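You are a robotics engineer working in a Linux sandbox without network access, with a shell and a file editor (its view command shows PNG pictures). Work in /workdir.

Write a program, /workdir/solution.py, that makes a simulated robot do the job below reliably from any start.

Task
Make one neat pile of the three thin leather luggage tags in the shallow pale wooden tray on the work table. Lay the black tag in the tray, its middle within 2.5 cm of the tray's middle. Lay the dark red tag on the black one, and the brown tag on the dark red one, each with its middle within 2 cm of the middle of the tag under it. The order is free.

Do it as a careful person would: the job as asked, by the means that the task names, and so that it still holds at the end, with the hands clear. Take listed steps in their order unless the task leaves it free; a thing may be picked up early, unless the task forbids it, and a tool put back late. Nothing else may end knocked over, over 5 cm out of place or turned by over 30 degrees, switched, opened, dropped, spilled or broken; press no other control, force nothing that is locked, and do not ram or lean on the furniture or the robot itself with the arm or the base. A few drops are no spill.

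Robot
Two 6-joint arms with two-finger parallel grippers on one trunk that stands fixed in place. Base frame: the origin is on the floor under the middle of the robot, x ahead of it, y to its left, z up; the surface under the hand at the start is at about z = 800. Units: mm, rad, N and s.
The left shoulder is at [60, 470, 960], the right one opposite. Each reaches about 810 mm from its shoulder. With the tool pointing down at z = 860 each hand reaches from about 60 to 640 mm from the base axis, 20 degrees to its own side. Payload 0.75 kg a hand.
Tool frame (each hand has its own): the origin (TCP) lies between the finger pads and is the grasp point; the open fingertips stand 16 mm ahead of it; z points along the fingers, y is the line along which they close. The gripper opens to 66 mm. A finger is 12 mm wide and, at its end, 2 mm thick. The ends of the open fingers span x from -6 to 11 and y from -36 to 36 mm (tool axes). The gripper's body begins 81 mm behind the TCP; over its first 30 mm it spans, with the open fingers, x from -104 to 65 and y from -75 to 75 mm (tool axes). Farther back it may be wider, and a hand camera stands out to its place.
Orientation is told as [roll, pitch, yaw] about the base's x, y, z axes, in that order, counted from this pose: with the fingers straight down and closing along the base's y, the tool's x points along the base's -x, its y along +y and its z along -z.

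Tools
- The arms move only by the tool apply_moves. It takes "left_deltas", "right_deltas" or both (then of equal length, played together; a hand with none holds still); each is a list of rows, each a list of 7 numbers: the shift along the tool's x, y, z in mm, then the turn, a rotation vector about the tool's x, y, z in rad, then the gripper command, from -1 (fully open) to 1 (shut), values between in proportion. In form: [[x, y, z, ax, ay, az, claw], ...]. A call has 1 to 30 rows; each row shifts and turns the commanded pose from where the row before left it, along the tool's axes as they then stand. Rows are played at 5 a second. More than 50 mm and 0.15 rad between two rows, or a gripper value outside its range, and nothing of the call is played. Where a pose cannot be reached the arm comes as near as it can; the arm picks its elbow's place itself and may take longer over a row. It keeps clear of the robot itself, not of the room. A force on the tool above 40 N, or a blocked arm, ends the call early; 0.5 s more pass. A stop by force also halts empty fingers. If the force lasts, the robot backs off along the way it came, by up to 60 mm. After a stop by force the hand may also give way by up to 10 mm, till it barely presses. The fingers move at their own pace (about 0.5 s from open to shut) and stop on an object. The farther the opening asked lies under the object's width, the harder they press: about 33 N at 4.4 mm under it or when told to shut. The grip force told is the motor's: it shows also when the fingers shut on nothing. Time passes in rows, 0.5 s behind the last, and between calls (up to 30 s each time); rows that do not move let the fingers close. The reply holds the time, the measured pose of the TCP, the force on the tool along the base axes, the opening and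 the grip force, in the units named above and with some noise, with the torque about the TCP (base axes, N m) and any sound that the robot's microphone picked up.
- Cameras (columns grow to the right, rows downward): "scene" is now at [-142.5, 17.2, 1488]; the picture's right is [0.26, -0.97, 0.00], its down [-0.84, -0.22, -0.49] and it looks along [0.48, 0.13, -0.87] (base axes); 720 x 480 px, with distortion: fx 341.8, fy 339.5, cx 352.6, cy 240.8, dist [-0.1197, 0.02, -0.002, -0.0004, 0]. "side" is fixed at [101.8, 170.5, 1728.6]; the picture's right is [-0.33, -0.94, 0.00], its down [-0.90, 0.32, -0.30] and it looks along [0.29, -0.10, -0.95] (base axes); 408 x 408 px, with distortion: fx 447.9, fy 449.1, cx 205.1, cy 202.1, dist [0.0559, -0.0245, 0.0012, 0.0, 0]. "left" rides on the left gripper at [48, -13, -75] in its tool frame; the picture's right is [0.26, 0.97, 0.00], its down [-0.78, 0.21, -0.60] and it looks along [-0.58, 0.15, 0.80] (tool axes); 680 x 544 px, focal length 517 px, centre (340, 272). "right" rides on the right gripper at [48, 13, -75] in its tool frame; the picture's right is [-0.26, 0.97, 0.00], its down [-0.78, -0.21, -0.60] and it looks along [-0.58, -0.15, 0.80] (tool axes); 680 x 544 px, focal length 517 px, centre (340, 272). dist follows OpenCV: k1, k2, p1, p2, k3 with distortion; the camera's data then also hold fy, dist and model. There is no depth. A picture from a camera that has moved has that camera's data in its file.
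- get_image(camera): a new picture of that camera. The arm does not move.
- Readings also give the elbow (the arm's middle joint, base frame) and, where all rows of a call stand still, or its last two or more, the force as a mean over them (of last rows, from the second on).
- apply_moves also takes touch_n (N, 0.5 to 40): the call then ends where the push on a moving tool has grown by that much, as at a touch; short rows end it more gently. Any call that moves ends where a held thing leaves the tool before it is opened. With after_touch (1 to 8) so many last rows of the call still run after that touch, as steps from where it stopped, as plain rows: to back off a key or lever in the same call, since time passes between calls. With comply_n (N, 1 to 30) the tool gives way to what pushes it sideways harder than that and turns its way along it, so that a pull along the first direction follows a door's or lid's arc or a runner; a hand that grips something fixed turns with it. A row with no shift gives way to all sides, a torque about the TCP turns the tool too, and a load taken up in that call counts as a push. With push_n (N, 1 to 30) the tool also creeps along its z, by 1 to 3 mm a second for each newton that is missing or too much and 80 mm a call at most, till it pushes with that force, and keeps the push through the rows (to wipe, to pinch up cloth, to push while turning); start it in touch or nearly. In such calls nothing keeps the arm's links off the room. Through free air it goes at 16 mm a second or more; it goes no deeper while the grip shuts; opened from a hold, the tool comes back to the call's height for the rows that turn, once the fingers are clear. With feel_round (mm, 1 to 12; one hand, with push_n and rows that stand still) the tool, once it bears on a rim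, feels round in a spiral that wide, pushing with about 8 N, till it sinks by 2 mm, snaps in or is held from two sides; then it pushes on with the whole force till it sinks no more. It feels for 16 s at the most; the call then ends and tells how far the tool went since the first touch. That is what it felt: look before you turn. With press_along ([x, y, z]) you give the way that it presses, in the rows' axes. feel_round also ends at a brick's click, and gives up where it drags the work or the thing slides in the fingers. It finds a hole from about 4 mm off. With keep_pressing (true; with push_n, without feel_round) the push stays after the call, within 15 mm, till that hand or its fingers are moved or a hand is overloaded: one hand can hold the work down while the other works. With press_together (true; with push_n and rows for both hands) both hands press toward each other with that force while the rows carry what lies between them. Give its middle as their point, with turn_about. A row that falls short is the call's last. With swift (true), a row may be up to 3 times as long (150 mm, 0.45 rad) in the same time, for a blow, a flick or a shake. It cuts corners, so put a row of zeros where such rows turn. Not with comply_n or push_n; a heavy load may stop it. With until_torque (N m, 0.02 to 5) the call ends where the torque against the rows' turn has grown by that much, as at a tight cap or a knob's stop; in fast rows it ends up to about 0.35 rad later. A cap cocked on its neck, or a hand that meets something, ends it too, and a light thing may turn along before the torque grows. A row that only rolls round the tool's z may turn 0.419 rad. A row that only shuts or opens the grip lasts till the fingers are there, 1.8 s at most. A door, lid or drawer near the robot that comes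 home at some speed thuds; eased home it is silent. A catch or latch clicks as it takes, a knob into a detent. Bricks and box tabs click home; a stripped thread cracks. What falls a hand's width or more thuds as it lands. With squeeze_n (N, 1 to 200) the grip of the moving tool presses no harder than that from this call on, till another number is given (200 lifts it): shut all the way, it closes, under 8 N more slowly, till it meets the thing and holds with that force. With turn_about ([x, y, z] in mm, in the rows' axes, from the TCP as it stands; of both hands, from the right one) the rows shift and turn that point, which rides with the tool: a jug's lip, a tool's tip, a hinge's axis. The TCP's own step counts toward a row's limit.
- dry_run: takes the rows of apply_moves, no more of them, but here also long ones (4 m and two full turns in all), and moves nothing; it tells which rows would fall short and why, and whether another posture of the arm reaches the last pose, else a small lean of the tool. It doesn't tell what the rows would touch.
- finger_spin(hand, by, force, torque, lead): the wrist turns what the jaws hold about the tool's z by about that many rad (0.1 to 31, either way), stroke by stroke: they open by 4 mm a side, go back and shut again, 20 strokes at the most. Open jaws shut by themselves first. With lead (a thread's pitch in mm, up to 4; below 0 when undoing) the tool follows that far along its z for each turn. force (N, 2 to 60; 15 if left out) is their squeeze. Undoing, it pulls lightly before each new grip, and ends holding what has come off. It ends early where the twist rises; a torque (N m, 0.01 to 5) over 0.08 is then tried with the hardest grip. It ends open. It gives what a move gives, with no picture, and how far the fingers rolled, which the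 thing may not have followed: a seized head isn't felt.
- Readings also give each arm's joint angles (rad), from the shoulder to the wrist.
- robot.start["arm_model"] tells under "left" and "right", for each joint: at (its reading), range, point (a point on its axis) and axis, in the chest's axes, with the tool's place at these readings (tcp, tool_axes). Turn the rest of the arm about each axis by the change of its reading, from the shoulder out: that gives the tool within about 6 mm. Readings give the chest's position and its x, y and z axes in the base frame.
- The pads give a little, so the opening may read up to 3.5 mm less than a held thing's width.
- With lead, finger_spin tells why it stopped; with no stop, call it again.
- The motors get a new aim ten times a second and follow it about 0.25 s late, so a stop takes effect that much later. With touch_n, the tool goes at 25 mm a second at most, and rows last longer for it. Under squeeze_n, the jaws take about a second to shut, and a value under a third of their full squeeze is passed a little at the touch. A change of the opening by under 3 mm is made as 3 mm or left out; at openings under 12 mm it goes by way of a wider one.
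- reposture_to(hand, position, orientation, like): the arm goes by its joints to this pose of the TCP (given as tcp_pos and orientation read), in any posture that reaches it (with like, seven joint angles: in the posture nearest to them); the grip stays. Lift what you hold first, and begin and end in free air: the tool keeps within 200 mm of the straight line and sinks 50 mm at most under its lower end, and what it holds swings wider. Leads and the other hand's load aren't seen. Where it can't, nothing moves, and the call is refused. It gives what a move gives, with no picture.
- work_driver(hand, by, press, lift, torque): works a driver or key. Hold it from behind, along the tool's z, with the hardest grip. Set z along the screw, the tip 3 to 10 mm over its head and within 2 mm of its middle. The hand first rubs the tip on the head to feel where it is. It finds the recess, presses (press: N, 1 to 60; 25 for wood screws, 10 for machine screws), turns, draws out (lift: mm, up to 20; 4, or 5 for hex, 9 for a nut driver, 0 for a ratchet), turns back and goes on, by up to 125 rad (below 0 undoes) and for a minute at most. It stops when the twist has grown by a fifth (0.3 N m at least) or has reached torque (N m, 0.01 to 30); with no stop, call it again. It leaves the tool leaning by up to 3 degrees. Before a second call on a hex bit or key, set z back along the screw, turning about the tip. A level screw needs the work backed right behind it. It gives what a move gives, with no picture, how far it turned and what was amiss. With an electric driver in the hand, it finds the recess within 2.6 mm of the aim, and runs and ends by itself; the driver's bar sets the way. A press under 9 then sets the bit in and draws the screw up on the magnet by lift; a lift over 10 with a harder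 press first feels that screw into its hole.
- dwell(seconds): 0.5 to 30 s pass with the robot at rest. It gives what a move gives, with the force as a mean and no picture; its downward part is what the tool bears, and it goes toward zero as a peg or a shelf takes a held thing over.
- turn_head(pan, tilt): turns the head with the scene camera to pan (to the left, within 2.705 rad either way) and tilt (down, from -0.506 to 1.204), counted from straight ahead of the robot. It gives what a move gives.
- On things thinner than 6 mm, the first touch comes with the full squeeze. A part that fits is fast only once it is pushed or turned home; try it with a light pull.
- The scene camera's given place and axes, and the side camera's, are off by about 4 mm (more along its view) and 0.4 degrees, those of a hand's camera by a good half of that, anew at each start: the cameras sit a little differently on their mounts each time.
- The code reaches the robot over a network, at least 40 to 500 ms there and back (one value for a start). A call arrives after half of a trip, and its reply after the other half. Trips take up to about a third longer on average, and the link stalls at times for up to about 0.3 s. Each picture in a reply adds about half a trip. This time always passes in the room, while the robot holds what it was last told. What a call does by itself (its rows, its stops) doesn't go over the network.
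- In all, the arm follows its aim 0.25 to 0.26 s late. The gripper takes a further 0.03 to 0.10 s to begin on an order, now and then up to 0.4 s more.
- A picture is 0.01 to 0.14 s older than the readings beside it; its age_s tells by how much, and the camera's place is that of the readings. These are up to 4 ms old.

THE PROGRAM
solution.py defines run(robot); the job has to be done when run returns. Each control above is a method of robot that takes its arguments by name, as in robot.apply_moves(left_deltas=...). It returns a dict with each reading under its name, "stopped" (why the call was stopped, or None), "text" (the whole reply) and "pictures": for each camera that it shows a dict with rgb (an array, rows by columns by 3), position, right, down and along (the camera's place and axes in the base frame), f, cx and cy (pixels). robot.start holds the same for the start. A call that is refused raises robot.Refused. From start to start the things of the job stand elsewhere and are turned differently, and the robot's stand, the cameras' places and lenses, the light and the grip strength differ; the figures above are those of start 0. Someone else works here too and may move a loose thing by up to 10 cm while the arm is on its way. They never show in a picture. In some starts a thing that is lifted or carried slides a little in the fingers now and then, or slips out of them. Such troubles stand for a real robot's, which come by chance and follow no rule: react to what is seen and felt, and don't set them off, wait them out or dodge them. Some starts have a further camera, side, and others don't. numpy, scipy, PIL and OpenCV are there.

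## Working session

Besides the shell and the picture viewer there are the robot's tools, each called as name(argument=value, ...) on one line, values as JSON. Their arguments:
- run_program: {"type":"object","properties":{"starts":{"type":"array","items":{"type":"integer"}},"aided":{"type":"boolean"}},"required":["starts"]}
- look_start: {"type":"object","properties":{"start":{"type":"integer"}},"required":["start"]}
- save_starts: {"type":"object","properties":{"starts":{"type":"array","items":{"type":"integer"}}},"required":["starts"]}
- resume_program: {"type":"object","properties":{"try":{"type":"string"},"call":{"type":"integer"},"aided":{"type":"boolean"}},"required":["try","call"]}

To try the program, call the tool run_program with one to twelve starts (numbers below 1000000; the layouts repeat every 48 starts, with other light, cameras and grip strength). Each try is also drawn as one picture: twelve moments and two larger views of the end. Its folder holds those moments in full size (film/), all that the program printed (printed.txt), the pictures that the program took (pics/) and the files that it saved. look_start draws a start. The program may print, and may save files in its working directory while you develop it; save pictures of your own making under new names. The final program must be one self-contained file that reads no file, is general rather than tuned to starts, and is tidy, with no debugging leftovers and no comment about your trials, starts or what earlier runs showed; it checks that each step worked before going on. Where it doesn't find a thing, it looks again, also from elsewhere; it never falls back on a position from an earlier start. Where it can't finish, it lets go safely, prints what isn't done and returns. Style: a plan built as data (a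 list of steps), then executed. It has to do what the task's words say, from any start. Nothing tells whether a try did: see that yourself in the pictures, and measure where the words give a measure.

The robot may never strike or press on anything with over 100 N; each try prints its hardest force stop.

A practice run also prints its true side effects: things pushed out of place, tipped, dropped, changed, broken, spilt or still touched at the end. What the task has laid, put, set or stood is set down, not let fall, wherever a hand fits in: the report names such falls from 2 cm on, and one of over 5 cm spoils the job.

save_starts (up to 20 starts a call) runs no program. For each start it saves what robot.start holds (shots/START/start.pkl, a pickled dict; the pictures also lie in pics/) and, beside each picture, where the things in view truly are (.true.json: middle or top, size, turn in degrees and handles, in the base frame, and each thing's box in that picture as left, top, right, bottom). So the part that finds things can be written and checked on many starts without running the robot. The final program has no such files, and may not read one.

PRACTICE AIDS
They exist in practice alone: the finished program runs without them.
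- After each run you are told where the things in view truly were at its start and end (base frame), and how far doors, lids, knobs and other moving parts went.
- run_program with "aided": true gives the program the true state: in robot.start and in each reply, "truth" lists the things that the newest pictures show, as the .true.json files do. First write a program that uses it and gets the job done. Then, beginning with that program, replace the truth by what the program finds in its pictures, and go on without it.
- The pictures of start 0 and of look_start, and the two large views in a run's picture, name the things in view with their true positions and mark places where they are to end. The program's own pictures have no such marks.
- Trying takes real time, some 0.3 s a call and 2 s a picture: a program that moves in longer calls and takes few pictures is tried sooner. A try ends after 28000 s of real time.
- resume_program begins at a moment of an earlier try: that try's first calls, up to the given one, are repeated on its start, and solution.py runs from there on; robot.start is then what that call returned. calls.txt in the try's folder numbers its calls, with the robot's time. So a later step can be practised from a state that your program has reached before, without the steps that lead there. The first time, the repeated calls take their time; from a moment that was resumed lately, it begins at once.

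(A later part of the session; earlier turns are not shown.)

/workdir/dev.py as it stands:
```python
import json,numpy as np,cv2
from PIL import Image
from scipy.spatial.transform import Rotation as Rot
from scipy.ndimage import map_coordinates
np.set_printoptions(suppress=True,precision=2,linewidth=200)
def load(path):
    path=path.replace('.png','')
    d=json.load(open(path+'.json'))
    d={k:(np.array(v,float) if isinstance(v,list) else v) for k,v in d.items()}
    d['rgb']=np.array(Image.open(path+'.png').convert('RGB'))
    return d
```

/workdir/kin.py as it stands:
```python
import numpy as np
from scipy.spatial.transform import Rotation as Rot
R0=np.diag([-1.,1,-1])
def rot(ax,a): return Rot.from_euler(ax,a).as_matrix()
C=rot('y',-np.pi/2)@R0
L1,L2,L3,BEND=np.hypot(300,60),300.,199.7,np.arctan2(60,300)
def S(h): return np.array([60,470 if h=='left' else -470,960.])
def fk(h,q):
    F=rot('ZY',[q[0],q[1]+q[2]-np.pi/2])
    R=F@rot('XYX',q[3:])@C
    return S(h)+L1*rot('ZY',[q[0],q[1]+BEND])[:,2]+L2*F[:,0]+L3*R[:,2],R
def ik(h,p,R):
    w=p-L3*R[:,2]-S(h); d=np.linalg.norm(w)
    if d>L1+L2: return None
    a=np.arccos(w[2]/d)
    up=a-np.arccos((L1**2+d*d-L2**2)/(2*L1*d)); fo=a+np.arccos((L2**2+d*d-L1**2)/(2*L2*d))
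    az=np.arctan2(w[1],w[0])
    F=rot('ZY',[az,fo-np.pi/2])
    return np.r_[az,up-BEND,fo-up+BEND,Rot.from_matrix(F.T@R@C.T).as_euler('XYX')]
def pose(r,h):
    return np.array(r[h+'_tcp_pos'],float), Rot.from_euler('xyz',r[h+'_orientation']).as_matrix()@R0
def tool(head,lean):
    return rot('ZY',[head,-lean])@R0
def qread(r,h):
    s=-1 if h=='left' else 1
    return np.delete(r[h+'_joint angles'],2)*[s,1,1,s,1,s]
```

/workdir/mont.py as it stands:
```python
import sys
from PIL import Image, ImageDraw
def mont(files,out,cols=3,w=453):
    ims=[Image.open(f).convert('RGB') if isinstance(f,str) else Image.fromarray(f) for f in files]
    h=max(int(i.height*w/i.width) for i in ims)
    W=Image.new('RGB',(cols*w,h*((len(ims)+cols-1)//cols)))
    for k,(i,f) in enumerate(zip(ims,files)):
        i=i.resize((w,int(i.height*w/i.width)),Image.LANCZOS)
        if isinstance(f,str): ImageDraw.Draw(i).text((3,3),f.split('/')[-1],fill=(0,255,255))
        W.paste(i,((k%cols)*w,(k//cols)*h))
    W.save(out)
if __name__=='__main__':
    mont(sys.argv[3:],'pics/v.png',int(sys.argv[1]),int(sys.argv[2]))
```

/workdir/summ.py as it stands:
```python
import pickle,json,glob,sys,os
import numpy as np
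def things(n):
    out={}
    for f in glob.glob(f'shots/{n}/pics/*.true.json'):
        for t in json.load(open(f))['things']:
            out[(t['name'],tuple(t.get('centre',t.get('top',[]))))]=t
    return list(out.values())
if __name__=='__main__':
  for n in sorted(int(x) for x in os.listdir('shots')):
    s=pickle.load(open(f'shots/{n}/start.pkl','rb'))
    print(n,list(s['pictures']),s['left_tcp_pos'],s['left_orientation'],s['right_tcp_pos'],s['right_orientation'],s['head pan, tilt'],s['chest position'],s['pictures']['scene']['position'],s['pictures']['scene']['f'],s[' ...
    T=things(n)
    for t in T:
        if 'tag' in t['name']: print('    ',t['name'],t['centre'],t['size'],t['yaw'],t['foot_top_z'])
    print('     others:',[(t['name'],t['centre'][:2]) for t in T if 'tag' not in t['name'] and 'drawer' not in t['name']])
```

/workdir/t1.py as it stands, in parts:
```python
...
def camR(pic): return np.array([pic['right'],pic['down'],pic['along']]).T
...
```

run_program(starts=[0,2,7], aided=true)

```text
start 0: the program ran to its end; ended at 58 s after 35 calls; force stops 0; side effects: none; picture: runs/003_start0/film.png
truly, at the start (base frame, mm): leather luggage tag middle [289.0, 129.0, 802.0], turned 180.0 degrees; leather tag tray middle [516.0, 116.0, 806.0], turned -95.0 degrees; leather luggage tag middle [518.0, -72.0, 802.0], turned 180.0 degrees; leather luggage tag middle [455.0, 328.0, 802.0], turned 180.0 degrees; rechargeable battery middle [650.0, 350.0, 817.0], turned -96.0 degrees; rechargeable battery middle [650.0, 270.0, 817.0], turned -92.0 degrees; work table right drawer middle [472.0, -125.0, 694.0], slid to 0.0 (shut 0.0, open 323.0); rechargeable battery middle [650.0, 443.0, 817.0], turned -88.0 degrees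; battery tray middle [680.0, 310.0, 808.0], turned -90.0 degrees; wool ball middle [630.0, -268.0, 839.0], turned -150.0 degrees; work table middle drawer middle [472.0, 450.0, 694.0], slid to 0.0 (shut 0.0, open 323.0); spare battery dish middle [680.0, 443.0, 808.0], turned -90.0 degrees; thimble middle [660.0, 515.0, 815.0], turned -90.0 degrees; rechargeable battery middle [710.0, 443.0, 817.0], turned -84.0 degrees; battery tester test button middle [695.0, 88.0, 830.0], slid to -0.0 (shut 0.0, open 3.0); battery tester middle [710.0, 120.0, 822.0], turned -84.0 degrees
truly, at the end (base frame, mm): leather luggage tag middle [289.0, 129.0, 802.0], turned 180.0 degrees; leather tag tray middle [516.0, 116.0, 806.0], turned -95.0 degrees; leather luggage tag middle [518.0, -72.0, 802.0], turned 180.0 degrees; leather luggage tag middle [455.0, 328.0, 802.0], turned 180.0 degrees; work table middle drawer middle [472.0, 450.0, 694.0], slid to 0.0 (shut 0.0, open 323.0); rechargeable battery middle [650.0, 443.0, 817.0], turned -88.0 degrees; wool ball middle [630.0, -268.0, 839.0], turned -150.0 degrees; rechargeable battery middle [650.0, 350.0, 817.0], turned -96.0 degrees; thimble middle [660.0, 515.0, 815.0], turned -90.0 degrees; rechargeable battery middle [650.0, 270.0, 817.0], turned -92.0 degrees; spare battery dish middle [680.0, 443.0, 808.0], turned -90.0 degrees; flower brooch middle [660.0, 575.0, 809.0], turned -90.0 degrees; jewellery tray middle [660.0, 580.0, 806.0], turned -90.0 degrees; battery tray middle [680.0, 310.0, 808.0], turned -90.0 degrees
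truly, parts that move: work table right drawer slides from 0 (shut) to 323 (open) mm: 0 at the start, 0 to 0 on the way, 0 at the end; work table middle drawer slides from 0 (shut) to 323 (open) mm: 0 at the start, 0 to 0 on the way, 0 at the end; battery tester test button slides from 0 (shut) to 3 (open) mm: -0 at the start, -0 to -0 on the way, -0 at the end; eyelet press lever turns from 0 (shut) to 55 (open) degrees: -0 at the start, -0 to -0 on the way, -0 at the end; battery charger front bay contact spring slides from 0 (shut) to 3 (open) mm: -0 at the start, -0 to -0 on the way, -0 at the end; camping lantern switch slides from 0 (shut) to 24 (open) mm: 0 at the start, 0 to 0 on the way, 0 at the end; battery charger back bay contact spring slides from 0 (shut) to 3 (open) mm: -0 at the start, -0 to -0 on the way, -0 at the end
 [  0.6 -36.8   0.9   0.4   3.2   5. ] ikerr 3.6 F [26.9, -20.9, -1.9] None
l err [ -1.7   1.2 -23.4] lag [  0.7 -35.8   0.8  -1.9   0.5   5.9] ikerr 3.6 F [25.8, -19.8, -3.1] None
l err [ -2.4   0.3 -24.7] lag [  2.  -40.5   6.3  -0.7  -3.5   4.8] ikerr 1.9 F [8.1, -6.4, -5.1] None
l err [0.5 3.9 2.2] lag [ -2.9   1.7   9.   -8.2 -23.5  -3. ] ikerr 3.2 F [-21.6, 20.6, -0.3] None
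l err [0.6 2.8 3.1] lag [ -1.4   2.1   9.3  -9.6 -19.1   0.2] ikerr 7.9 F [-20.2, 19.1, -1.1] None
l err [2.  1.9 1.7] lag [ -1.5  -9.9  27.6 -11.6 -23.4   0.6] ikerr 2.0 F [3.9, -3.1, 4.3] None
l err [ -2.2   0.7 -27.9] lag [  1.8 -54.8  28.3  -1.8 -19.1   4.5] ikerr 2.9 F [6.6, -7.0, -6.3] None

l err [ 0.4 -3.   2.5] lag [ 9.4 -1.   9.3  3.  -7.8  4.8] ikerr 1.2 F [11.6, -3.4, 2.7] None
r err [-1.9 -0.6  5.8] lag [  3.   20.3  -9.6 -11.9  -3.5   9.2] ikerr 2.1 F [-4.5, -2.4, 3.2] None
r err [ 4.1 -0.2 -4.2] lag [  6.6 -19.3  10.1  -1.3   0.9   9.8] ikerr 2.9 F [12.0, 6.9, -3.9] None
r err [ 3.   0.2 -4.1] lag [  4.4 -18.1   8.7  -1.9   0.2   8.5] ikerr 2.8 F [11.8, 7.0, -4.1] None
r err [ 2.9  0.2 -3.2] lag [  4.  -14.9   7.5  -1.7   1.3   8.1] ikerr 1.9 F [11.7, 7.5, -4.1] None
r err [-4.2 -1.4  4.1] lag [  6.   16.9 -11.9 -18.1 -14.4  11. ] ikerr 3.0 F [-12.3, -6.1, 0.9] None
r err [-2.7 -1.6  4.3] lag [  8.3  14.4  -7.6 -17.6 -15.8  13.8] ikerr 2.2 F [-10.9, -5.9, 1.5] None
r err [-3.1 -0.5  3.3] lag [  4.7  13.  -10.1 -20.4  -8.6  16.4] ikerr 2.7 F [-11.0, -4.2, 1.6] None
r err [ 4.4 -2.2 -3.6] lag [ 13.8 -16.5   7.7  -8.7  -3.5  24.8] ikerr 2.2 F [13.5, 7.7, -4.1] None

r err [-5.7 -1.4  1.7] lag [ -1.1  28.9 -47.5 -11.1  10.    1.3] ikerr 1.7 F [-23.7, -21.1, -3.3] None
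r err [ -3.1   0.2 -18.9] lag [ -4.5 -26.7  -3.1   4.2   1.2  -5.4] ikerr 2.3 F [2.0, 1.2, -4.6] None
r err [ -3.6   0.  -18.4] lag [ -4.8 -24.1  -6.1   4.2   0.7  -5.8] ikerr 7.3 F [-2.4, -2.8, -6.3] None
r err [ -1.5  -1.3 -20.6] lag [ -0.5 -30.4  -1.3   1.3   0.9  -1.1] ikerr 3.5 F [4.3, 4.1, -4.7] None
r err [-3.3  1.2 -1.3] lag [ -1.    4.9 -10.7 -13.9  -1.8   1.2] ikerr 4.9 F [-20.5, -16.1, 0.7] None
r err [-2.9  1.6 -0.9] lag [ -1.5   4.6  -9.9 -12.    0.9   0.2] ikerr 6.2 F [-13.5, -9.4, 1.0] None
r err [-3.5  1.9  1.3] lag [ -2.5   8.1  -9.6 -12.   -2.8   0.4] ikerr 5.8 F [-18.5, -13.7, 0.5] None
r err [ -0.7  -0.5 -22.1] lag [  1.1 -33.3  -0.9  -4.7   9.6   5.8] ikerr 4.1 F [29.4, 23.7, -1.6] None

r err [ 2.6  3.  -3. ] lag [  7.8  -8.2  -3.6 -22.8  18.3  12.8] ikerr 2.1 F [12.0, 2.5, 3.8] None

start 2: the program ran to its end; ended at 62 s after 35 calls; force stops 0; side effects: none; picture: runs/003_start2/film.png
truly, at the start (base frame, mm): leather luggage tag middle [364.0, 85.0, 802.0], turned -180.0 degrees; leather tag tray middle [608.0, 20.0, 806.0], turned 90.0 degrees; leather luggage tag middle [484.0, -14.0, 802.0], turned -180.0 degrees; leather luggage tag middle [510.0, 212.0, 802.0], turned -180.0 degrees; rechargeable battery middle [700.0, 270.0, 817.0], turned -92.0 degrees; rechargeable battery middle [700.0, 350.0, 817.0], turned -96.0 degrees; work table right drawer middle [522.0, -125.0, 694.0], slid to 0.0 (shut 0.0, open 323.0); battery tray middle [730.0, 310.0, 808.0], turned -90.0 degrees; work table middle drawer middle [522.0, 450.0, 694.0], slid to 0.0 (shut 0.0, open 323.0); battery tester test button middle [745.0, 89.0, 830.0], slid to -0.0 (shut 0.0, open 3.0)
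truly, at the end (base frame, mm): leather luggage tag middle [364.0, 85.0, 802.0], turned -180.0 degrees; leather tag tray middle [608.0, 20.0, 806.0], turned 90.0 degrees; leather luggage tag middle [484.0, -14.0, 802.0], turned -180.0 degrees; leather luggage tag middle [510.0, 212.0, 802.0], turned -180.0 degrees; work table middle drawer middle [522.0, 450.0, 694.0], slid to 0.0 (shut 0.0, open 323.0); rechargeable battery middle [700.0, 443.0, 817.0], turned -88.0 degrees; rechargeable battery middle [700.0, 350.0, 817.0], turned -96.0 degrees
truly, parts that move: work table right drawer slides from 0 (shut) to 323 (open) mm: 0 at the start, 0 to 0 on the way, 0 at the end; work table middle drawer slides from 0 (shut) to 323 (open) mm: 0 at the start, 0 to 0 on the way, 0 at the end; battery tester test button slides from 0 (shut) to 3 (open) mm: -0 at the start, -0 to -0 on the way, -0 at the end; battery tester bay contact spring slides from 0 (shut) to 3 (open) mm: -0 at the start, -0 to -0 on the way, -0 at the end; eyelet press lever turns from 0 (shut) to 55 (open) degrees: -0 at the start, -0 to -0 on the way, -0 at the end; camping lantern switch slides from 0 (shut) to 24 (open) mm: 0 at the start, 0 to 0 on the way, 0 at the end
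   6.3 -11.9   4.4] ikerr 5.5 F [27.4, -21.9, -2.4] None
l err [ -1.3  -0.5 -21.4] lag [  1.3 -45.8  27.1   2.5 -16.3   6.2] ikerr 2.9 F [27.5, -21.2, -1.3] None
l err [ -2.5  -1.2 -22.1] lag [  3.4 -41.2  15.5   1.4  -8.6   9.5] ikerr 2.7 F [29.7, -22.6, -0.7] None
l err [ 2.2 -0.2  0.9] lag [ -2.  -23.3  50.2  -0.7 -31.7   0.3] ikerr 2.2 F [-23.8, 21.2, -1.3] None
l err [ 2.2 -0.4  1. ] lag [ -2.2 -21.   45.3   1.1 -26.9  -0.4] ikerr 4.9 F [-19.2, 17.1, -1.9] None
l err [3.2 0.7 0.5] lag [ -3.5 -25.3  53.2  -3.1 -33.1  -2.8] ikerr 4.0 F [-24.3, 22.8, -1.9] None
l err [ -0.3  -1.2 -24. ] lag [ -1.1 -52.4  31.7  10.8  -8.8  -0.2] ikerr 1.5 F [27.2, -23.2, -2.2] None

l err [ 2.9 -5.3  0.5] lag [ 11.3 -11.4  11.2  10.1   2.    9.2] ikerr 3.3 F [10.6, -2.9, 1.7] None
r err [-4.5 -1.   2.9] lag [ -1.3  17.6 -14.5  -5.9  -2.9   4.5] ikerr 3.4 F [-10.9, -6.5, 1.2] None
r err [ 3.3 -0.6 -7.3] lag [  6.4 -25.    5.7  -5.1   5.3  18.6] ikerr 2.6 F [13.0, 7.3, -5.3] None
r err [ 1.6 -0.1 -6.7] lag [  3.5 -20.9   1.4  -8.5   6.2  17.2] ikerr 3.0 F [11.8, 6.4, -4.7] None
r err [ 2.2  0.5 -6.4] lag [  3.9 -23.2   4.9  -9.5   4.   17.9] ikerr 2.1 F [12.9, 8.2, -5.8] None
r err [-3.9 -0.7  2.7] lag [  4.7  12.2 -10.9 -20.3 -11.3  12.1] ikerr 3.1 F [-10.4, -5.4, 2.5] None
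r err [-2.9 -0.7  2.9] lag [  4.3  11.8  -9.1 -16.7  -8.6  11.4] ikerr 1.6 F [-7.5, -4.3, 1.5] None
r err [-4.2 -0.9  3.3] lag [  4.   15.8 -13.6 -19.2  -8.8  15.3] ikerr 1.6 F [-11.0, -6.2, 1.6] None
r err [ 1.1  0.2 -5.6] lag [  1.1 -18.5   5.   -1.6   1.6   6.3] ikerr 2.1 F [13.1, 8.0, -4.5] None

r err [-1.7 -2.9 -1.1] lag [  5.6   7.7 -14.6 -15.5  -5.7   6.6] ikerr 8.8 F [-24.1, -20.7, -2.5] None
r err [  1.   -1.8 -24.8] lag [  3.2 -47.3  18.4  -0.7  -4.8   0.6] ikerr 3.8 F [26.8, 24.4, -2.3] None
r err [  0.5  -2.2 -24.3] lag [  3.3 -44.7  15.5  -1.   -6.3  -1.2] ikerr 4.7 F [25.3, 22.9, -2.0] None
r err [  0.8  -1.5 -24.7] lag [  1.3 -48.6  21.7   4.6  -7.9  -3.4] ikerr 3.5 F [26.8, 24.8, -1.8] None
r err [-2.8 -0.3  3.8] lag [  1.1  16.9 -18.8 -13.7  -0.9  -1.7] ikerr 3.0 F [-5.2, -4.3, 3.4] None
r err [-1.8 -1.   2.6] lag [  2.   16.9 -23.8 -10.2   6.6  -0.8] ikerr 8.0 F [-26.2, -21.2, -2.1] None
r err [-3.1  0.8  3. ] lag [ -2.1  11.3 -10.4  -7.3  -5.4  -5.1] ikerr 3.6 F [-6.5, -4.8, 3.1] None
r err [  0.8  -0.3 -13. ] lag [  1.5 -35.   31.4  -1.5 -17.   -0.7] ikerr 4.8 F [8.4, 7.0, -1.8] None

r err [ 4.2  2.  -1.6] lag [  8.4 -19.4  10.8 -17.3   4.3  10.1] ikerr 2.8 F [13.2, 2.6, 1.8] None

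start 7: the program ran to its end; ended at 56 s after 35 calls; force stops 2, the hardest at 40 N; side effects: none; picture: runs/003_start7/film.png
truly, at the start (base frame, mm): leather luggage tag middle [247.0, 100.0, 802.0], turned -180.0 degrees; leather tag tray middle [474.0, 108.0, 806.0], turned 82.0 degrees; leather luggage tag middle [288.0, -105.0, 802.0], turned -180.0 degrees; leather luggage tag middle [227.0, 319.0, 802.0], turned -180.0 degrees; work table right drawer middle [422.0, -75.0, 694.0], slid to 0.0 (shut 0.0, open 323.0); rechargeable battery middle [600.0, 320.0, 817.0], turned -92.0 degrees; wool ball middle [517.0, -300.0, 839.0], turned -150.0 degrees; battery tester test button middle [645.0, 139.0, 830.0], slid to -0.0 (shut 0.0, open 3.0); rechargeable battery middle [600.0, 400.0, 817.0], turned -96.0 degrees; battery tester middle [660.0, 170.0, 822.0], turned -84.0 degrees; battery tray middle [630.0, 360.0, 808.0], turned -90.0 degrees; battery tester bay contact spring middle [685.0, 197.0, 838.0], slid to -0.0 (shut 0.0, open 3.0); rechargeable battery middle [600.0, 493.0, 817.0], turned -88.0 degrees; work table middle drawer middle [422.0, 500.0, 694.0], slid to 0.0 (shut 0.0, open 323.0); spare battery dish middle [630.0, 493.0, 808.0], turned -90.0 degrees
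truly, at the end (base frame, mm): leather luggage tag middle [247.0, 100.0, 802.0], turned -180.0 degrees; leather tag tray middle [474.0, 108.0, 806.0], turned 82.0 degrees; leather luggage tag middle [288.0, -105.0, 802.0], turned -180.0 degrees; leather luggage tag middle [227.0, 319.0, 802.0], turned -180.0 degrees; wool ball middle [517.0, -300.0, 839.0], turned -150.0 degrees; work table middle drawer middle [422.0, 500.0, 694.0], slid to 0.0 (shut 0.0, open 323.0); rechargeable battery middle [600.0, 400.0, 817.0], turned -96.0 degrees; rechargeable battery middle [600.0, 493.0, 817.0], turned -88.0 degrees; rechargeable battery middle [600.0, 320.0, 817.0], turned -92.0 degrees; thimble middle [610.0, 565.0, 815.0], turned -90.0 degrees; battery tray middle [630.0, 360.0, 808.0], turned -90.0 degrees; spare battery dish middle [630.0, 493.0, 808.0], turned -90.0 degrees; rechargeable battery middle [660.0, 493.0, 817.0], turned -84.0 degrees; jewellery tray middle [610.0, 630.0, 806.0], turned -90.0 degrees
truly, parts that move: work table right drawer slides from 0 (shut) to 323 (open) mm: 0 at the start, 0 to 0 on the way, 0 at the end; battery tester test button slides from 0 (shut) to 3 (open) mm: -0 at the start, -0 to -0 on the way, -0 at the end; battery tester bay contact spring slides from 0 (shut) to 3 (open) mm: -0 at the start, -0 to -0 on the way, -0 at the end; work table middle drawer slides from 0 (shut) to 323 (open) mm: 0 at the start, 0 to 0 on the way, 0 at the end; wool winder crank turns from 0 (shut) to 360 (open) degrees: 0 at the start, 0 to 0 on the way, 0 at the end; eyelet press lever turns from 0 (shut) to 55 (open) degrees: -0 at the start, -0 to -0 on the way, -0 at the end; battery charger front bay contact spring slides from 0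 (shut) to 3 (open) mm: -0 at the start, -0 to -0 on the way, -0 at the end; wool winder spindle turns from 0 (shut) to 360 (open) degrees: 0 at the start, 0 to 0 on the way, 0 at the end
 at 40 N (the readings are from after the stop); the commanded pose is now the measured one
l err [ -3.3  -0.4 -18.4] lag [  1.8 -38.3  26.2   7.  -23.4  -4.3] ikerr 3.0 F [-25.5, 22.7, 0.7] None
l err [ -3.1  -1.3 -17.9] lag [  2.1 -41.7  33.5   8.8 -25.1  -3.4] ikerr 1.3 F [-23.3, 21.6, -0.1] None
l err [ -1.8  -2.5 -16.5] lag [  1.8 -41.5  34.2  10.1 -15.1  -1.1] ikerr 4.0 F [8.6, -8.4, 5.1] None
l err [ -5.6  -3.7 -45.1] lag [  6.2 -86.2  36.8  12.9  -9.9  10. ] ikerr 2.5 F [-12.8, 10.8, -2.1] stopped in row 2 (left hand): the force on the tool passed its limit at 40 N (the readings are from after the stop); the commanded pose is now the measured one

l err [  1.8 -11.  -19.1] lag [ 41.2 -65.5 -10.2   2.   23.   42.4] ikerr 1.7 F [12.9, -3.7, 1.6] None
r err [-1.2  1.   1.2] lag [-3.9  4.2 -1.4  0.   0.3 -1.8] ikerr 1.8 F [-0.4, -0.5, 6.1] None
r err [  2.4   0.  -11.3] lag [  2.6 -36.6   7.6  -2.    6.2   9.2] ikerr 1.2 F [11.6, 7.6, -5.6] None
r err [  1.6   0.  -11.2] lag [  1.7 -35.    5.6  -2.8   6.1   7.5] ikerr 0.9 F [11.9, 7.5, -5.9] None
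r err [  0.8   0.8 -10.8] lag [  0.8 -34.8   4.5  -9.2   4.9   8. ] ikerr 1.8 F [12.0, 7.5, -5.3] None
r err [-5.2  1.  -3.4] lag [ -5.   -2.6  -9.9 -10.5  -3.   -4.3] ikerr 2.4 F [-11.6, -5.6, 1.5] None
r err [-3.7  1.1 -3.4] lag [ -2.9  -5.8  -5.7 -12.   -3.6  -0.1] ikerr 1.9 F [-11.3, -5.5, 2.8] None
r err [-3.9  1.2 -2.8] lag [ -2.4  -4.   -6.6 -14.5  -4.3   2.1] ikerr 1.9 F [-11.4, -6.3, 1.5] None
r err [  2.    0.  -11.3] lag [  4.2 -36.5   7.8  -8.1   3.1  14.1] ikerr 1.7 F [13.0, 7.3, -5.2] None

r err [ 1.5 -2.1 -6.1] lag [  6.1 -18.3  19.6  -9.3 -14.9   9.9] ikerr 5.6 F [-26.3, -22.3, -3.0] None
r err [  1.2  -4.  -33.9] lag [  6.8 -60.2  17.   -4.   -4.8   7.6] ikerr 2.1 F [20.5, 16.8, -5.7] None
r err [  0.1  -4.5 -33.7] lag [  7.2 -57.8  14.1  -7.4  -9.1   8.2] ikerr 6.1 F [3.5, 3.5, -6.3] None
r err [ -0.   -3.9 -34.6] lag [  4.6 -61.8  19.3  -0.6 -11.7   4.6] ikerr 5.9 F [14.5, 12.4, -4.7] None
r err [-2.1  1.  -6.8] lag [ -0.6 -21.7  27.5 -11.1 -25.7  -5.2] ikerr 10.7 F [-24.1, -19.7, -0.1] None
r err [-1.1  1.2 -6.5] lag [ -0.7 -25.1  33.8  -7.7 -25.4  -5.6] ikerr 4.4 F [-19.9, -15.2, 1.0] None
r err [-0.7  1.7 -6.1] lag [ -0.1 -29.7  43.9 -11.7 -29.9  -2.6] ikerr 6.3 F [-9.0, -6.0, 2.3] None
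r err [ -0.3  -2.  -34.8] lag [  2.2 -63.2  21.8  -0.8  -4.2   1.2] ikerr 7.5 F [28.5, 23.2, -3.4] None

r err [ 3.2  3.5 -4.9] lag [ -2.3 -26.9   5.8 -12.1   5.9  -4.7] ikerr 2.6 F [13.8, 3.3, 1.7] None
```

View /workdir/pics/v.png

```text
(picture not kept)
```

```bash
cd /workdir; for n in 0 2 7; do head -9 runs/003_start$n/printed.txt | cut -c1-130; done; cat > t2.py <<'E'
from dev import *
from kin import *
import pickle
from t1 import edge,camR
from scipy.optimize import least_squares
# fingertip corners in every start
def corners(pic,h):
    g=cv2.GaussianBlur(pic['rgb'][...,0],(0,0),.8)
    th,m=cv2.threshold(g,0,1,cv2.THRESH_BINARY_INV+cv2.THRESH_OTSU)
    cs,_=cv2.findContours(m,cv2.RETR_EXTERNAL,cv2.CHAIN_APPROX_NONE)
    P=np.vstack([cv2.approxPolyDP(c,1.5,True)[:,0] for c in cs if cv2.contourArea(c)>10000]).astype(float)
    g0=np.array([[170,120],[168,170],[512,203],[490,243]],float); dirs=np.array([[1,-.6],[1,.3],[-.5,-1],[-1,-.1]])
    if h=='right': g0[:,0]=679-g0[:,0]; dirs[:,0]*=-1
    out=[]
    for a,d in zip(g0,dirs):
        Q=P[np.linalg.norm(P-a,axis=1)<45]
        out.append(Q[np.argmax(Q@d)] if len(Q) else a*np.nan)
    return np.array(out)
A=[]
for n in range(20):
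    s=pickle.load(open(f'shots/{n}/start.pkl','rb'))
    for h in ('left','right'):
        pic=s['pictures'][h]; p,R=pose(s,h)
        c=R.T@(pic['position']-p); Rc=R.T@camR(pic)
        q=corners(pic,h)
        r=np.c_[(q-[339.5,271.5])/517.4,np.ones(4)]@Rc.T
        X=c+r*((16-c[2])/r[:,2:])
        if h=='right': X[:,1]*=-1
        A.append(X[:,:2].ravel())
        if n<1: print(h,c,np.round(Rc.T,4).tolist())
A=np.array(A);print(A[:16]);print(np.nanmedian(A,0),np.nanmean(A,0),np.nanstd(A,0))
E
python3 t2.py
```

```text
l err [2.9 1.5 5.6] lag [ -3.2  13.2   5.3 -15.4  -2.    9.9] ikerr 3.2 F [0.9, 1.4, 5.9] None
l err [ 1.9 -2.5 -5.7] lag [  5.2 -22.3   8.1   1.4   9.6   2.9] ikerr 1.9 F [11.4, -8.0, -5.2] None
l err [ 1.4 -1.  -5.9] lag [  3.1 -21.1   7.1  -4.1   5.5   3.1] ikerr 1.2 F [9.9, -6.9, -5.8] None
l err [-0.  -0.7 -5.1] lag [  2.8 -17.3   4.5  -2.3   0.7   3.5] ikerr 1.4 F [5.0, -4.9, -5.7] None
l err [-2.2  7.2  2.7] lag [-10.5  21.3 -15.7 -15.8  -9.2  -5. ] ikerr 2.0 F [-10.1, 6.5, 2.4] None
l err [-0.6  5.6  3. ] lag [ -9.4  18.2 -12.3  -9.6  -3.5  -4.4] ikerr 1.9 F [-6.0, 5.3, 2.6] None
l err [-0.5  5.   3.5] lag [ -7.7  18.4 -10.6 -11.2  -3.7  -2.1] ikerr 2.3 F [-5.1, 5.2, 2.5] None
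l err [ 1.  -0.4 -5.7] lag [ -1.2 -20.    6.6   1.8  -1.1  -2.2] ikerr 1.9 F [11.5, -9.3, -5.4] None

l err [ 2.6 -1.9  7. ] lag [ 2.1 11.8  9.7 -6.1 -2.   5.8] ikerr 1.7 F [1.0, -1.8, 4.0] None
l err [ 1.1 -3.  -3.6] lag [  3.4 -16.    4.9  12.1   7.5  -2.9] ikerr 1.6 F [11.2, -7.6, -4.4] None
l err [ 0.6 -1.8 -3.5] lag [  2.4 -14.2   4.4   5.9   3.5  -3.6] ikerr 2.5 F [10.5, -6.3, -5.2] None
l err [ 1.4 -2.5 -4.3] lag [  3.4 -17.6   5.3   8.2   8.    1.5] ikerr 2.2 F [12.1, -7.4, -5.3] None
l err [-1.9  2.9  2.2] lag [ -6.   11.7  -8.5   1.6  -8.6 -15.4] ikerr 2.4 F [-10.1, 7.0, 1.2] None
l err [-1.1  1.8  2.4] lag [ -4.   10.5  -6.9   3.3  -3.5 -13.1] ikerr 2.9 F [-7.5, 7.1, 2.2] None
l err [-0.5  1.3  2.7] lag [-1.4  9.6 -2.7 -5.8 -3.4  2.9] ikerr 1.3 F [-7.0, 6.0, 1.8] None
l err [ 0.5 -3.3 -4.8] lag [  4.9 -19.    6.1  11.1   5.6   2.6] ikerr 1.6 F [10.1, -8.9, -5.9] None

l err [ 1.7 -2.7  7.1] lag [ 4.3 10.3 12.6 -7.9 -7.6  8.7] ikerr 1.7 F [1.3, -1.0, 6.6] None
l err [ 1.4 -3.5 -4.9] lag [  4.  -22.8   9.4  10.7   4.4   1.1] ikerr 2.3 F [13.2, -8.4, -5.2] None
l err [ 1.  -2.6 -4.9] lag [  2.5 -22.2   9.3   7.8   0.3   0.2] ikerr 1.4 F [12.1, -7.6, -5.8] None
l err [ 1.3 -3.5 -4.8] lag [  4.7 -21.9   8.7  10.1   5.   -1.7] ikerr 2.7 F [12.9, -7.9, -4.8] None
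l err [-2.1  2.   5.2] lag [ -1.7  16.3  -0.6 -15.6 -16.7  10.9] ikerr 2.1 F [-9.8, 7.7, 0.5] None
l err [-1.2  1.   5.3] lag [ -0.7  14.    2.2 -13.6 -14.2  12.1] ikerr 2.2 F [-10.3, 7.5, 0.9] None
l err [-0.9  1.9  3.7] lag [ -3.6  11.1  -0.3  -8.9 -12.7   3.4] ikerr 2.6 F [-12.4, 9.0, 1.5] None
l err [ 0.9 -3.4 -3.8] lag [  5.4 -18.9  11.3   3.3  -0.1   4.9] ikerr 2.9 F [12.5, -8.5, -4.4] None

left [ 48.05 -11.87 -75.36] [[0.2562, 0.9666, 0.0002], [-0.7759, 0.2057, -0.5963], [-0.5764, 0.1526, 0.8027]]
right [ 47.1   13.05 -74.96] [[-0.2561, 0.9667, -0.0012], [-0.776, -0.2063, -0.596], [-0.5763, -0.1517, 0.803]]
[[  5.99 -32.19  -4.14 -32.06   5.83  35.05  -3.79  35.08]
 [  6.59 -31.88  -3.13 -31.67   6.3   33.61  -2.91  33.53]
 [ 12.49 -33.68   2.82 -33.09  11.81  32.82   2.33  32.89]
 [  9.24 -35.28  -0.35 -35.11   8.8   28.43  -0.88  28.48]
 [  8.75 -33.42  -0.74 -33.35   8.92  33.27  -1.39  33.66]
 [  6.3  -34.6   -3.76 -34.17   6.08  32.46  -3.39  32.42]
 [  8.22 -34.21  -2.09 -34.2    7.62  33.89  -1.97  33.73]
 [ 10.24 -31.87   0.58 -31.69  10.37  36.04 -12.99  34.  ]
 [  3.19 -31.15  -7.21 -26.55   3.08  35.59  -7.04  35.63]
 [  9.46 -31.11  -6.26 -31.61   9.43  35.94  -0.8   36.09]
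 [  7.83 -34.68  -2.28 -34.41   7.6   32.72  -2.15  32.61]
 [ 11.13 -34.54   1.79 -34.31  11.38  29.68   1.77  29.64]
 [  9.16 -30.91  -0.69 -30.69   8.87  36.64  -0.59  36.57]
 [ 10.47 -34.51   0.79 -34.11   9.91  31.64  -0.25  31.87]
 [  8.62 -31.65  -1.1  -31.35   8.75  34.65  -0.78  34.5 ]
 [  9.72 -32.5    0.84 -32.43   9.92  31.67   0.94  31.56]]
[  8.15 -33.51  -2.13 -33.12   7.73  32.51  -2.39  32.44] [  8.1  -33.46  -2.28 -32.92   7.8   32.97  -2.63  32.88] [1.95 1.63 2.81 2.04 1.87 1.91 2.96 1.88]
```

```bash
cd /workdir; cat > t3.py <<'E'
from dev import *
import pickle
from summ import things
from mont import mont
def project(pic,P):
    c=(P-pic['position'])@np.array([pic['right'],pic['down'],pic['along']]).T
    x,y=c[...,0]/c[...,2],c[...,1]/c[...,2]
    k1,k2,p1,p2,k3=pic.get('dist',[0]*5); r=x*x+y*y; g=1+r*(k1+r*(k2+r*k3))
    return np.stack([(x*g+2*p1*x*y+p2*(r+2*x*x))*pic['f']+pic['cx']-.5,(y*g+p1*(r+2*y*y)+2*p2*x*y)*pic.get('fy',pic['f'])+pic['cy']-.5],-1)
def top(pic,c,r,z,s=1):
    X,Y=np.meshgrid(c[0]-np.arange(-r,r,s),c[1]-np.arange(-r,r,s),indexing='ij')
    return cv2.remap(pic['rgb'],project(pic,np.stack([X,Y,0*X+z],-1)).astype(np.float32),None,cv2.INTER_LINEAR)
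if __name__=='__main__':
  ims=[]
  for n in range(20):
    s=pickle.load(open(f'shots/{n}/start.pkl','rb'));pic=s['pictures']['scene']
    T=things(n); tray=[t for t in T if t['name']=='leather tag tray'][0]
    im=top(pic,tray['centre'],135,812)
    a=np.radians(tray['yaw']); 
    for u,v in ((1,1),(1,-1),(-1,1),(-1,-1)):
        p=np.array([np.cos(a)*100*u-np.sin(a)*65*v,np.sin(a)*100*u+np.cos(a)*65*v]); cv2.circle(im,(int(round(135-p[1])),int(round(135-p[0]))),1,(0,0,255),-1)
    ims.append(im)
    line=''
    for t in [t for t in T if t['name']=='leather luggage tag']:
        c=np.array(t['centre'])
        le=np.median(top(pic,c-[0,22,0],9,805).reshape(-1,3),0); a=top(pic,c,70,805).reshape(-1,3).astype(float)
        h=cv2.cvtColor(a[None].astype(np.float32)/255,cv2.COLOR_RGB2HSV)[0]
        w=np.median(a[(h[:,0]>25)&(h[:,0]<60)&(h[:,1]>.2)&(h[:,2]>.4)],0)
        line+=f" {le.astype(int)} {(le/w)}"
    print(n,w.astype(int),line)
  mont(ims,'pics/v.png',5,270)
E
python3 t3.py
```

```text
0 [218 187 142]  [92 90 93] [0.42 0.48 0.68] [159  90  93] [0.74 0.49 0.66] [161 118  98] [0.74 0.63 0.69]
1 [178 138  87]  [58 54 53] [0.3  0.36 0.55] [125  51  49] [0.7  0.37 0.55] [142  90  60] [0.8  0.65 0.69]
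2 [220 181 126]  [86 85 81] [0.36 0.43 0.61] [170  91  86] [0.75 0.49 0.66] [158 112  83] [0.72 0.62 0.66]
3 [204 156  94]  [74 69 64] [0.32 0.39 0.58] [144  59  55] [0.69 0.37 0.56] [157  98  64] [0.77 0.63 0.68]
4 [205 161 106]  [85 80 76] [0.38 0.44 0.6 ] [152  78  74] [0.71 0.46 0.63] [143  95  68] [0.7  0.59 0.64]
5 [250 212 141]  [105  96  90] [0.42 0.44 0.6 ] [175  83  77] [0.72 0.43 0.62] [207 138  93] [0.83 0.65 0.66]
6 [253 225 162]  [121 115 107] [0.48 0.51 0.66] [198 110 101] [0.79 0.51 0.67] [209 152 113] [0.83 0.68 0.7 ]
7 [254 215 149]  [107  99 101] [0.42 0.45 0.63] [191  94  94] [0.75 0.44 0.61] [208 139 102] [0.82 0.65 0.68]
8 [213 189 141]  [77 83 88] [0.36 0.43 0.61] [147  79  84] [0.71 0.43 0.61] [155 117  95] [0.73 0.62 0.67]
9 [254 214 140]  [128 117 103] [0.5  0.49 0.61] [216 121 107] [0.85 0.52 0.63] [206 140  93] [0.81 0.65 0.66]
10 [255 243 184]  [103 106 112] [0.41 0.46 0.64] [184 106 111] [0.74 0.5  0.7 ] [215 162 133] [0.84 0.67 0.72]
11 [215 169 111]  [88 79 74] [0.37 0.4  0.56] [175  80  74] [0.74 0.43 0.61] [163 105  72] [0.76 0.62 0.65]
12 [197 147  83]  [69 62 54] [0.31 0.38 0.59] [115  44  37] [0.6  0.31 0.45] [155  94  55] [0.79 0.64 0.66]
13 [223 184 136]  [98 90 86] [0.44 0.49 0.65] [166  85  80] [0.74 0.47 0.62] [164 116  89] [0.74 0.63 0.65]
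14 [222 175 115]  [80 76 72] [0.35 0.42 0.6 ] [146  68  63] [0.7  0.41 0.59] [162 109  78] [0.73 0.62 0.68]
15 [228 185 137]  [92 87 87] [0.38 0.45 0.64] [175  88  86] [0.73 0.46 0.65] [162 116  93] [0.71 0.63 0.68]
16 [254 240 188]  [111 112 110] [0.44 0.49 0.66] [190 107 104] [0.76 0.48 0.65] [204 159 129] [0.8  0.66 0.69]
17 [197 153  95]  [79 73 66] [0.34 0.41 0.59] [148  68  59] [0.72 0.43 0.6 ] [134  87  58] [0.68 0.57 0.61]
18 [227 188 122]  [82 80 73] [0.36 0.43 0.61] [151  70  63] [0.71 0.41 0.61] [173 121  83] [0.76 0.64 0.68]
19 [251 185 111]  [84 75 68] [0.33 0.4  0.6 ] [151  62  56] [0.7  0.39 0.58] [184 112  73] [0.73 0.61 0.66]
```

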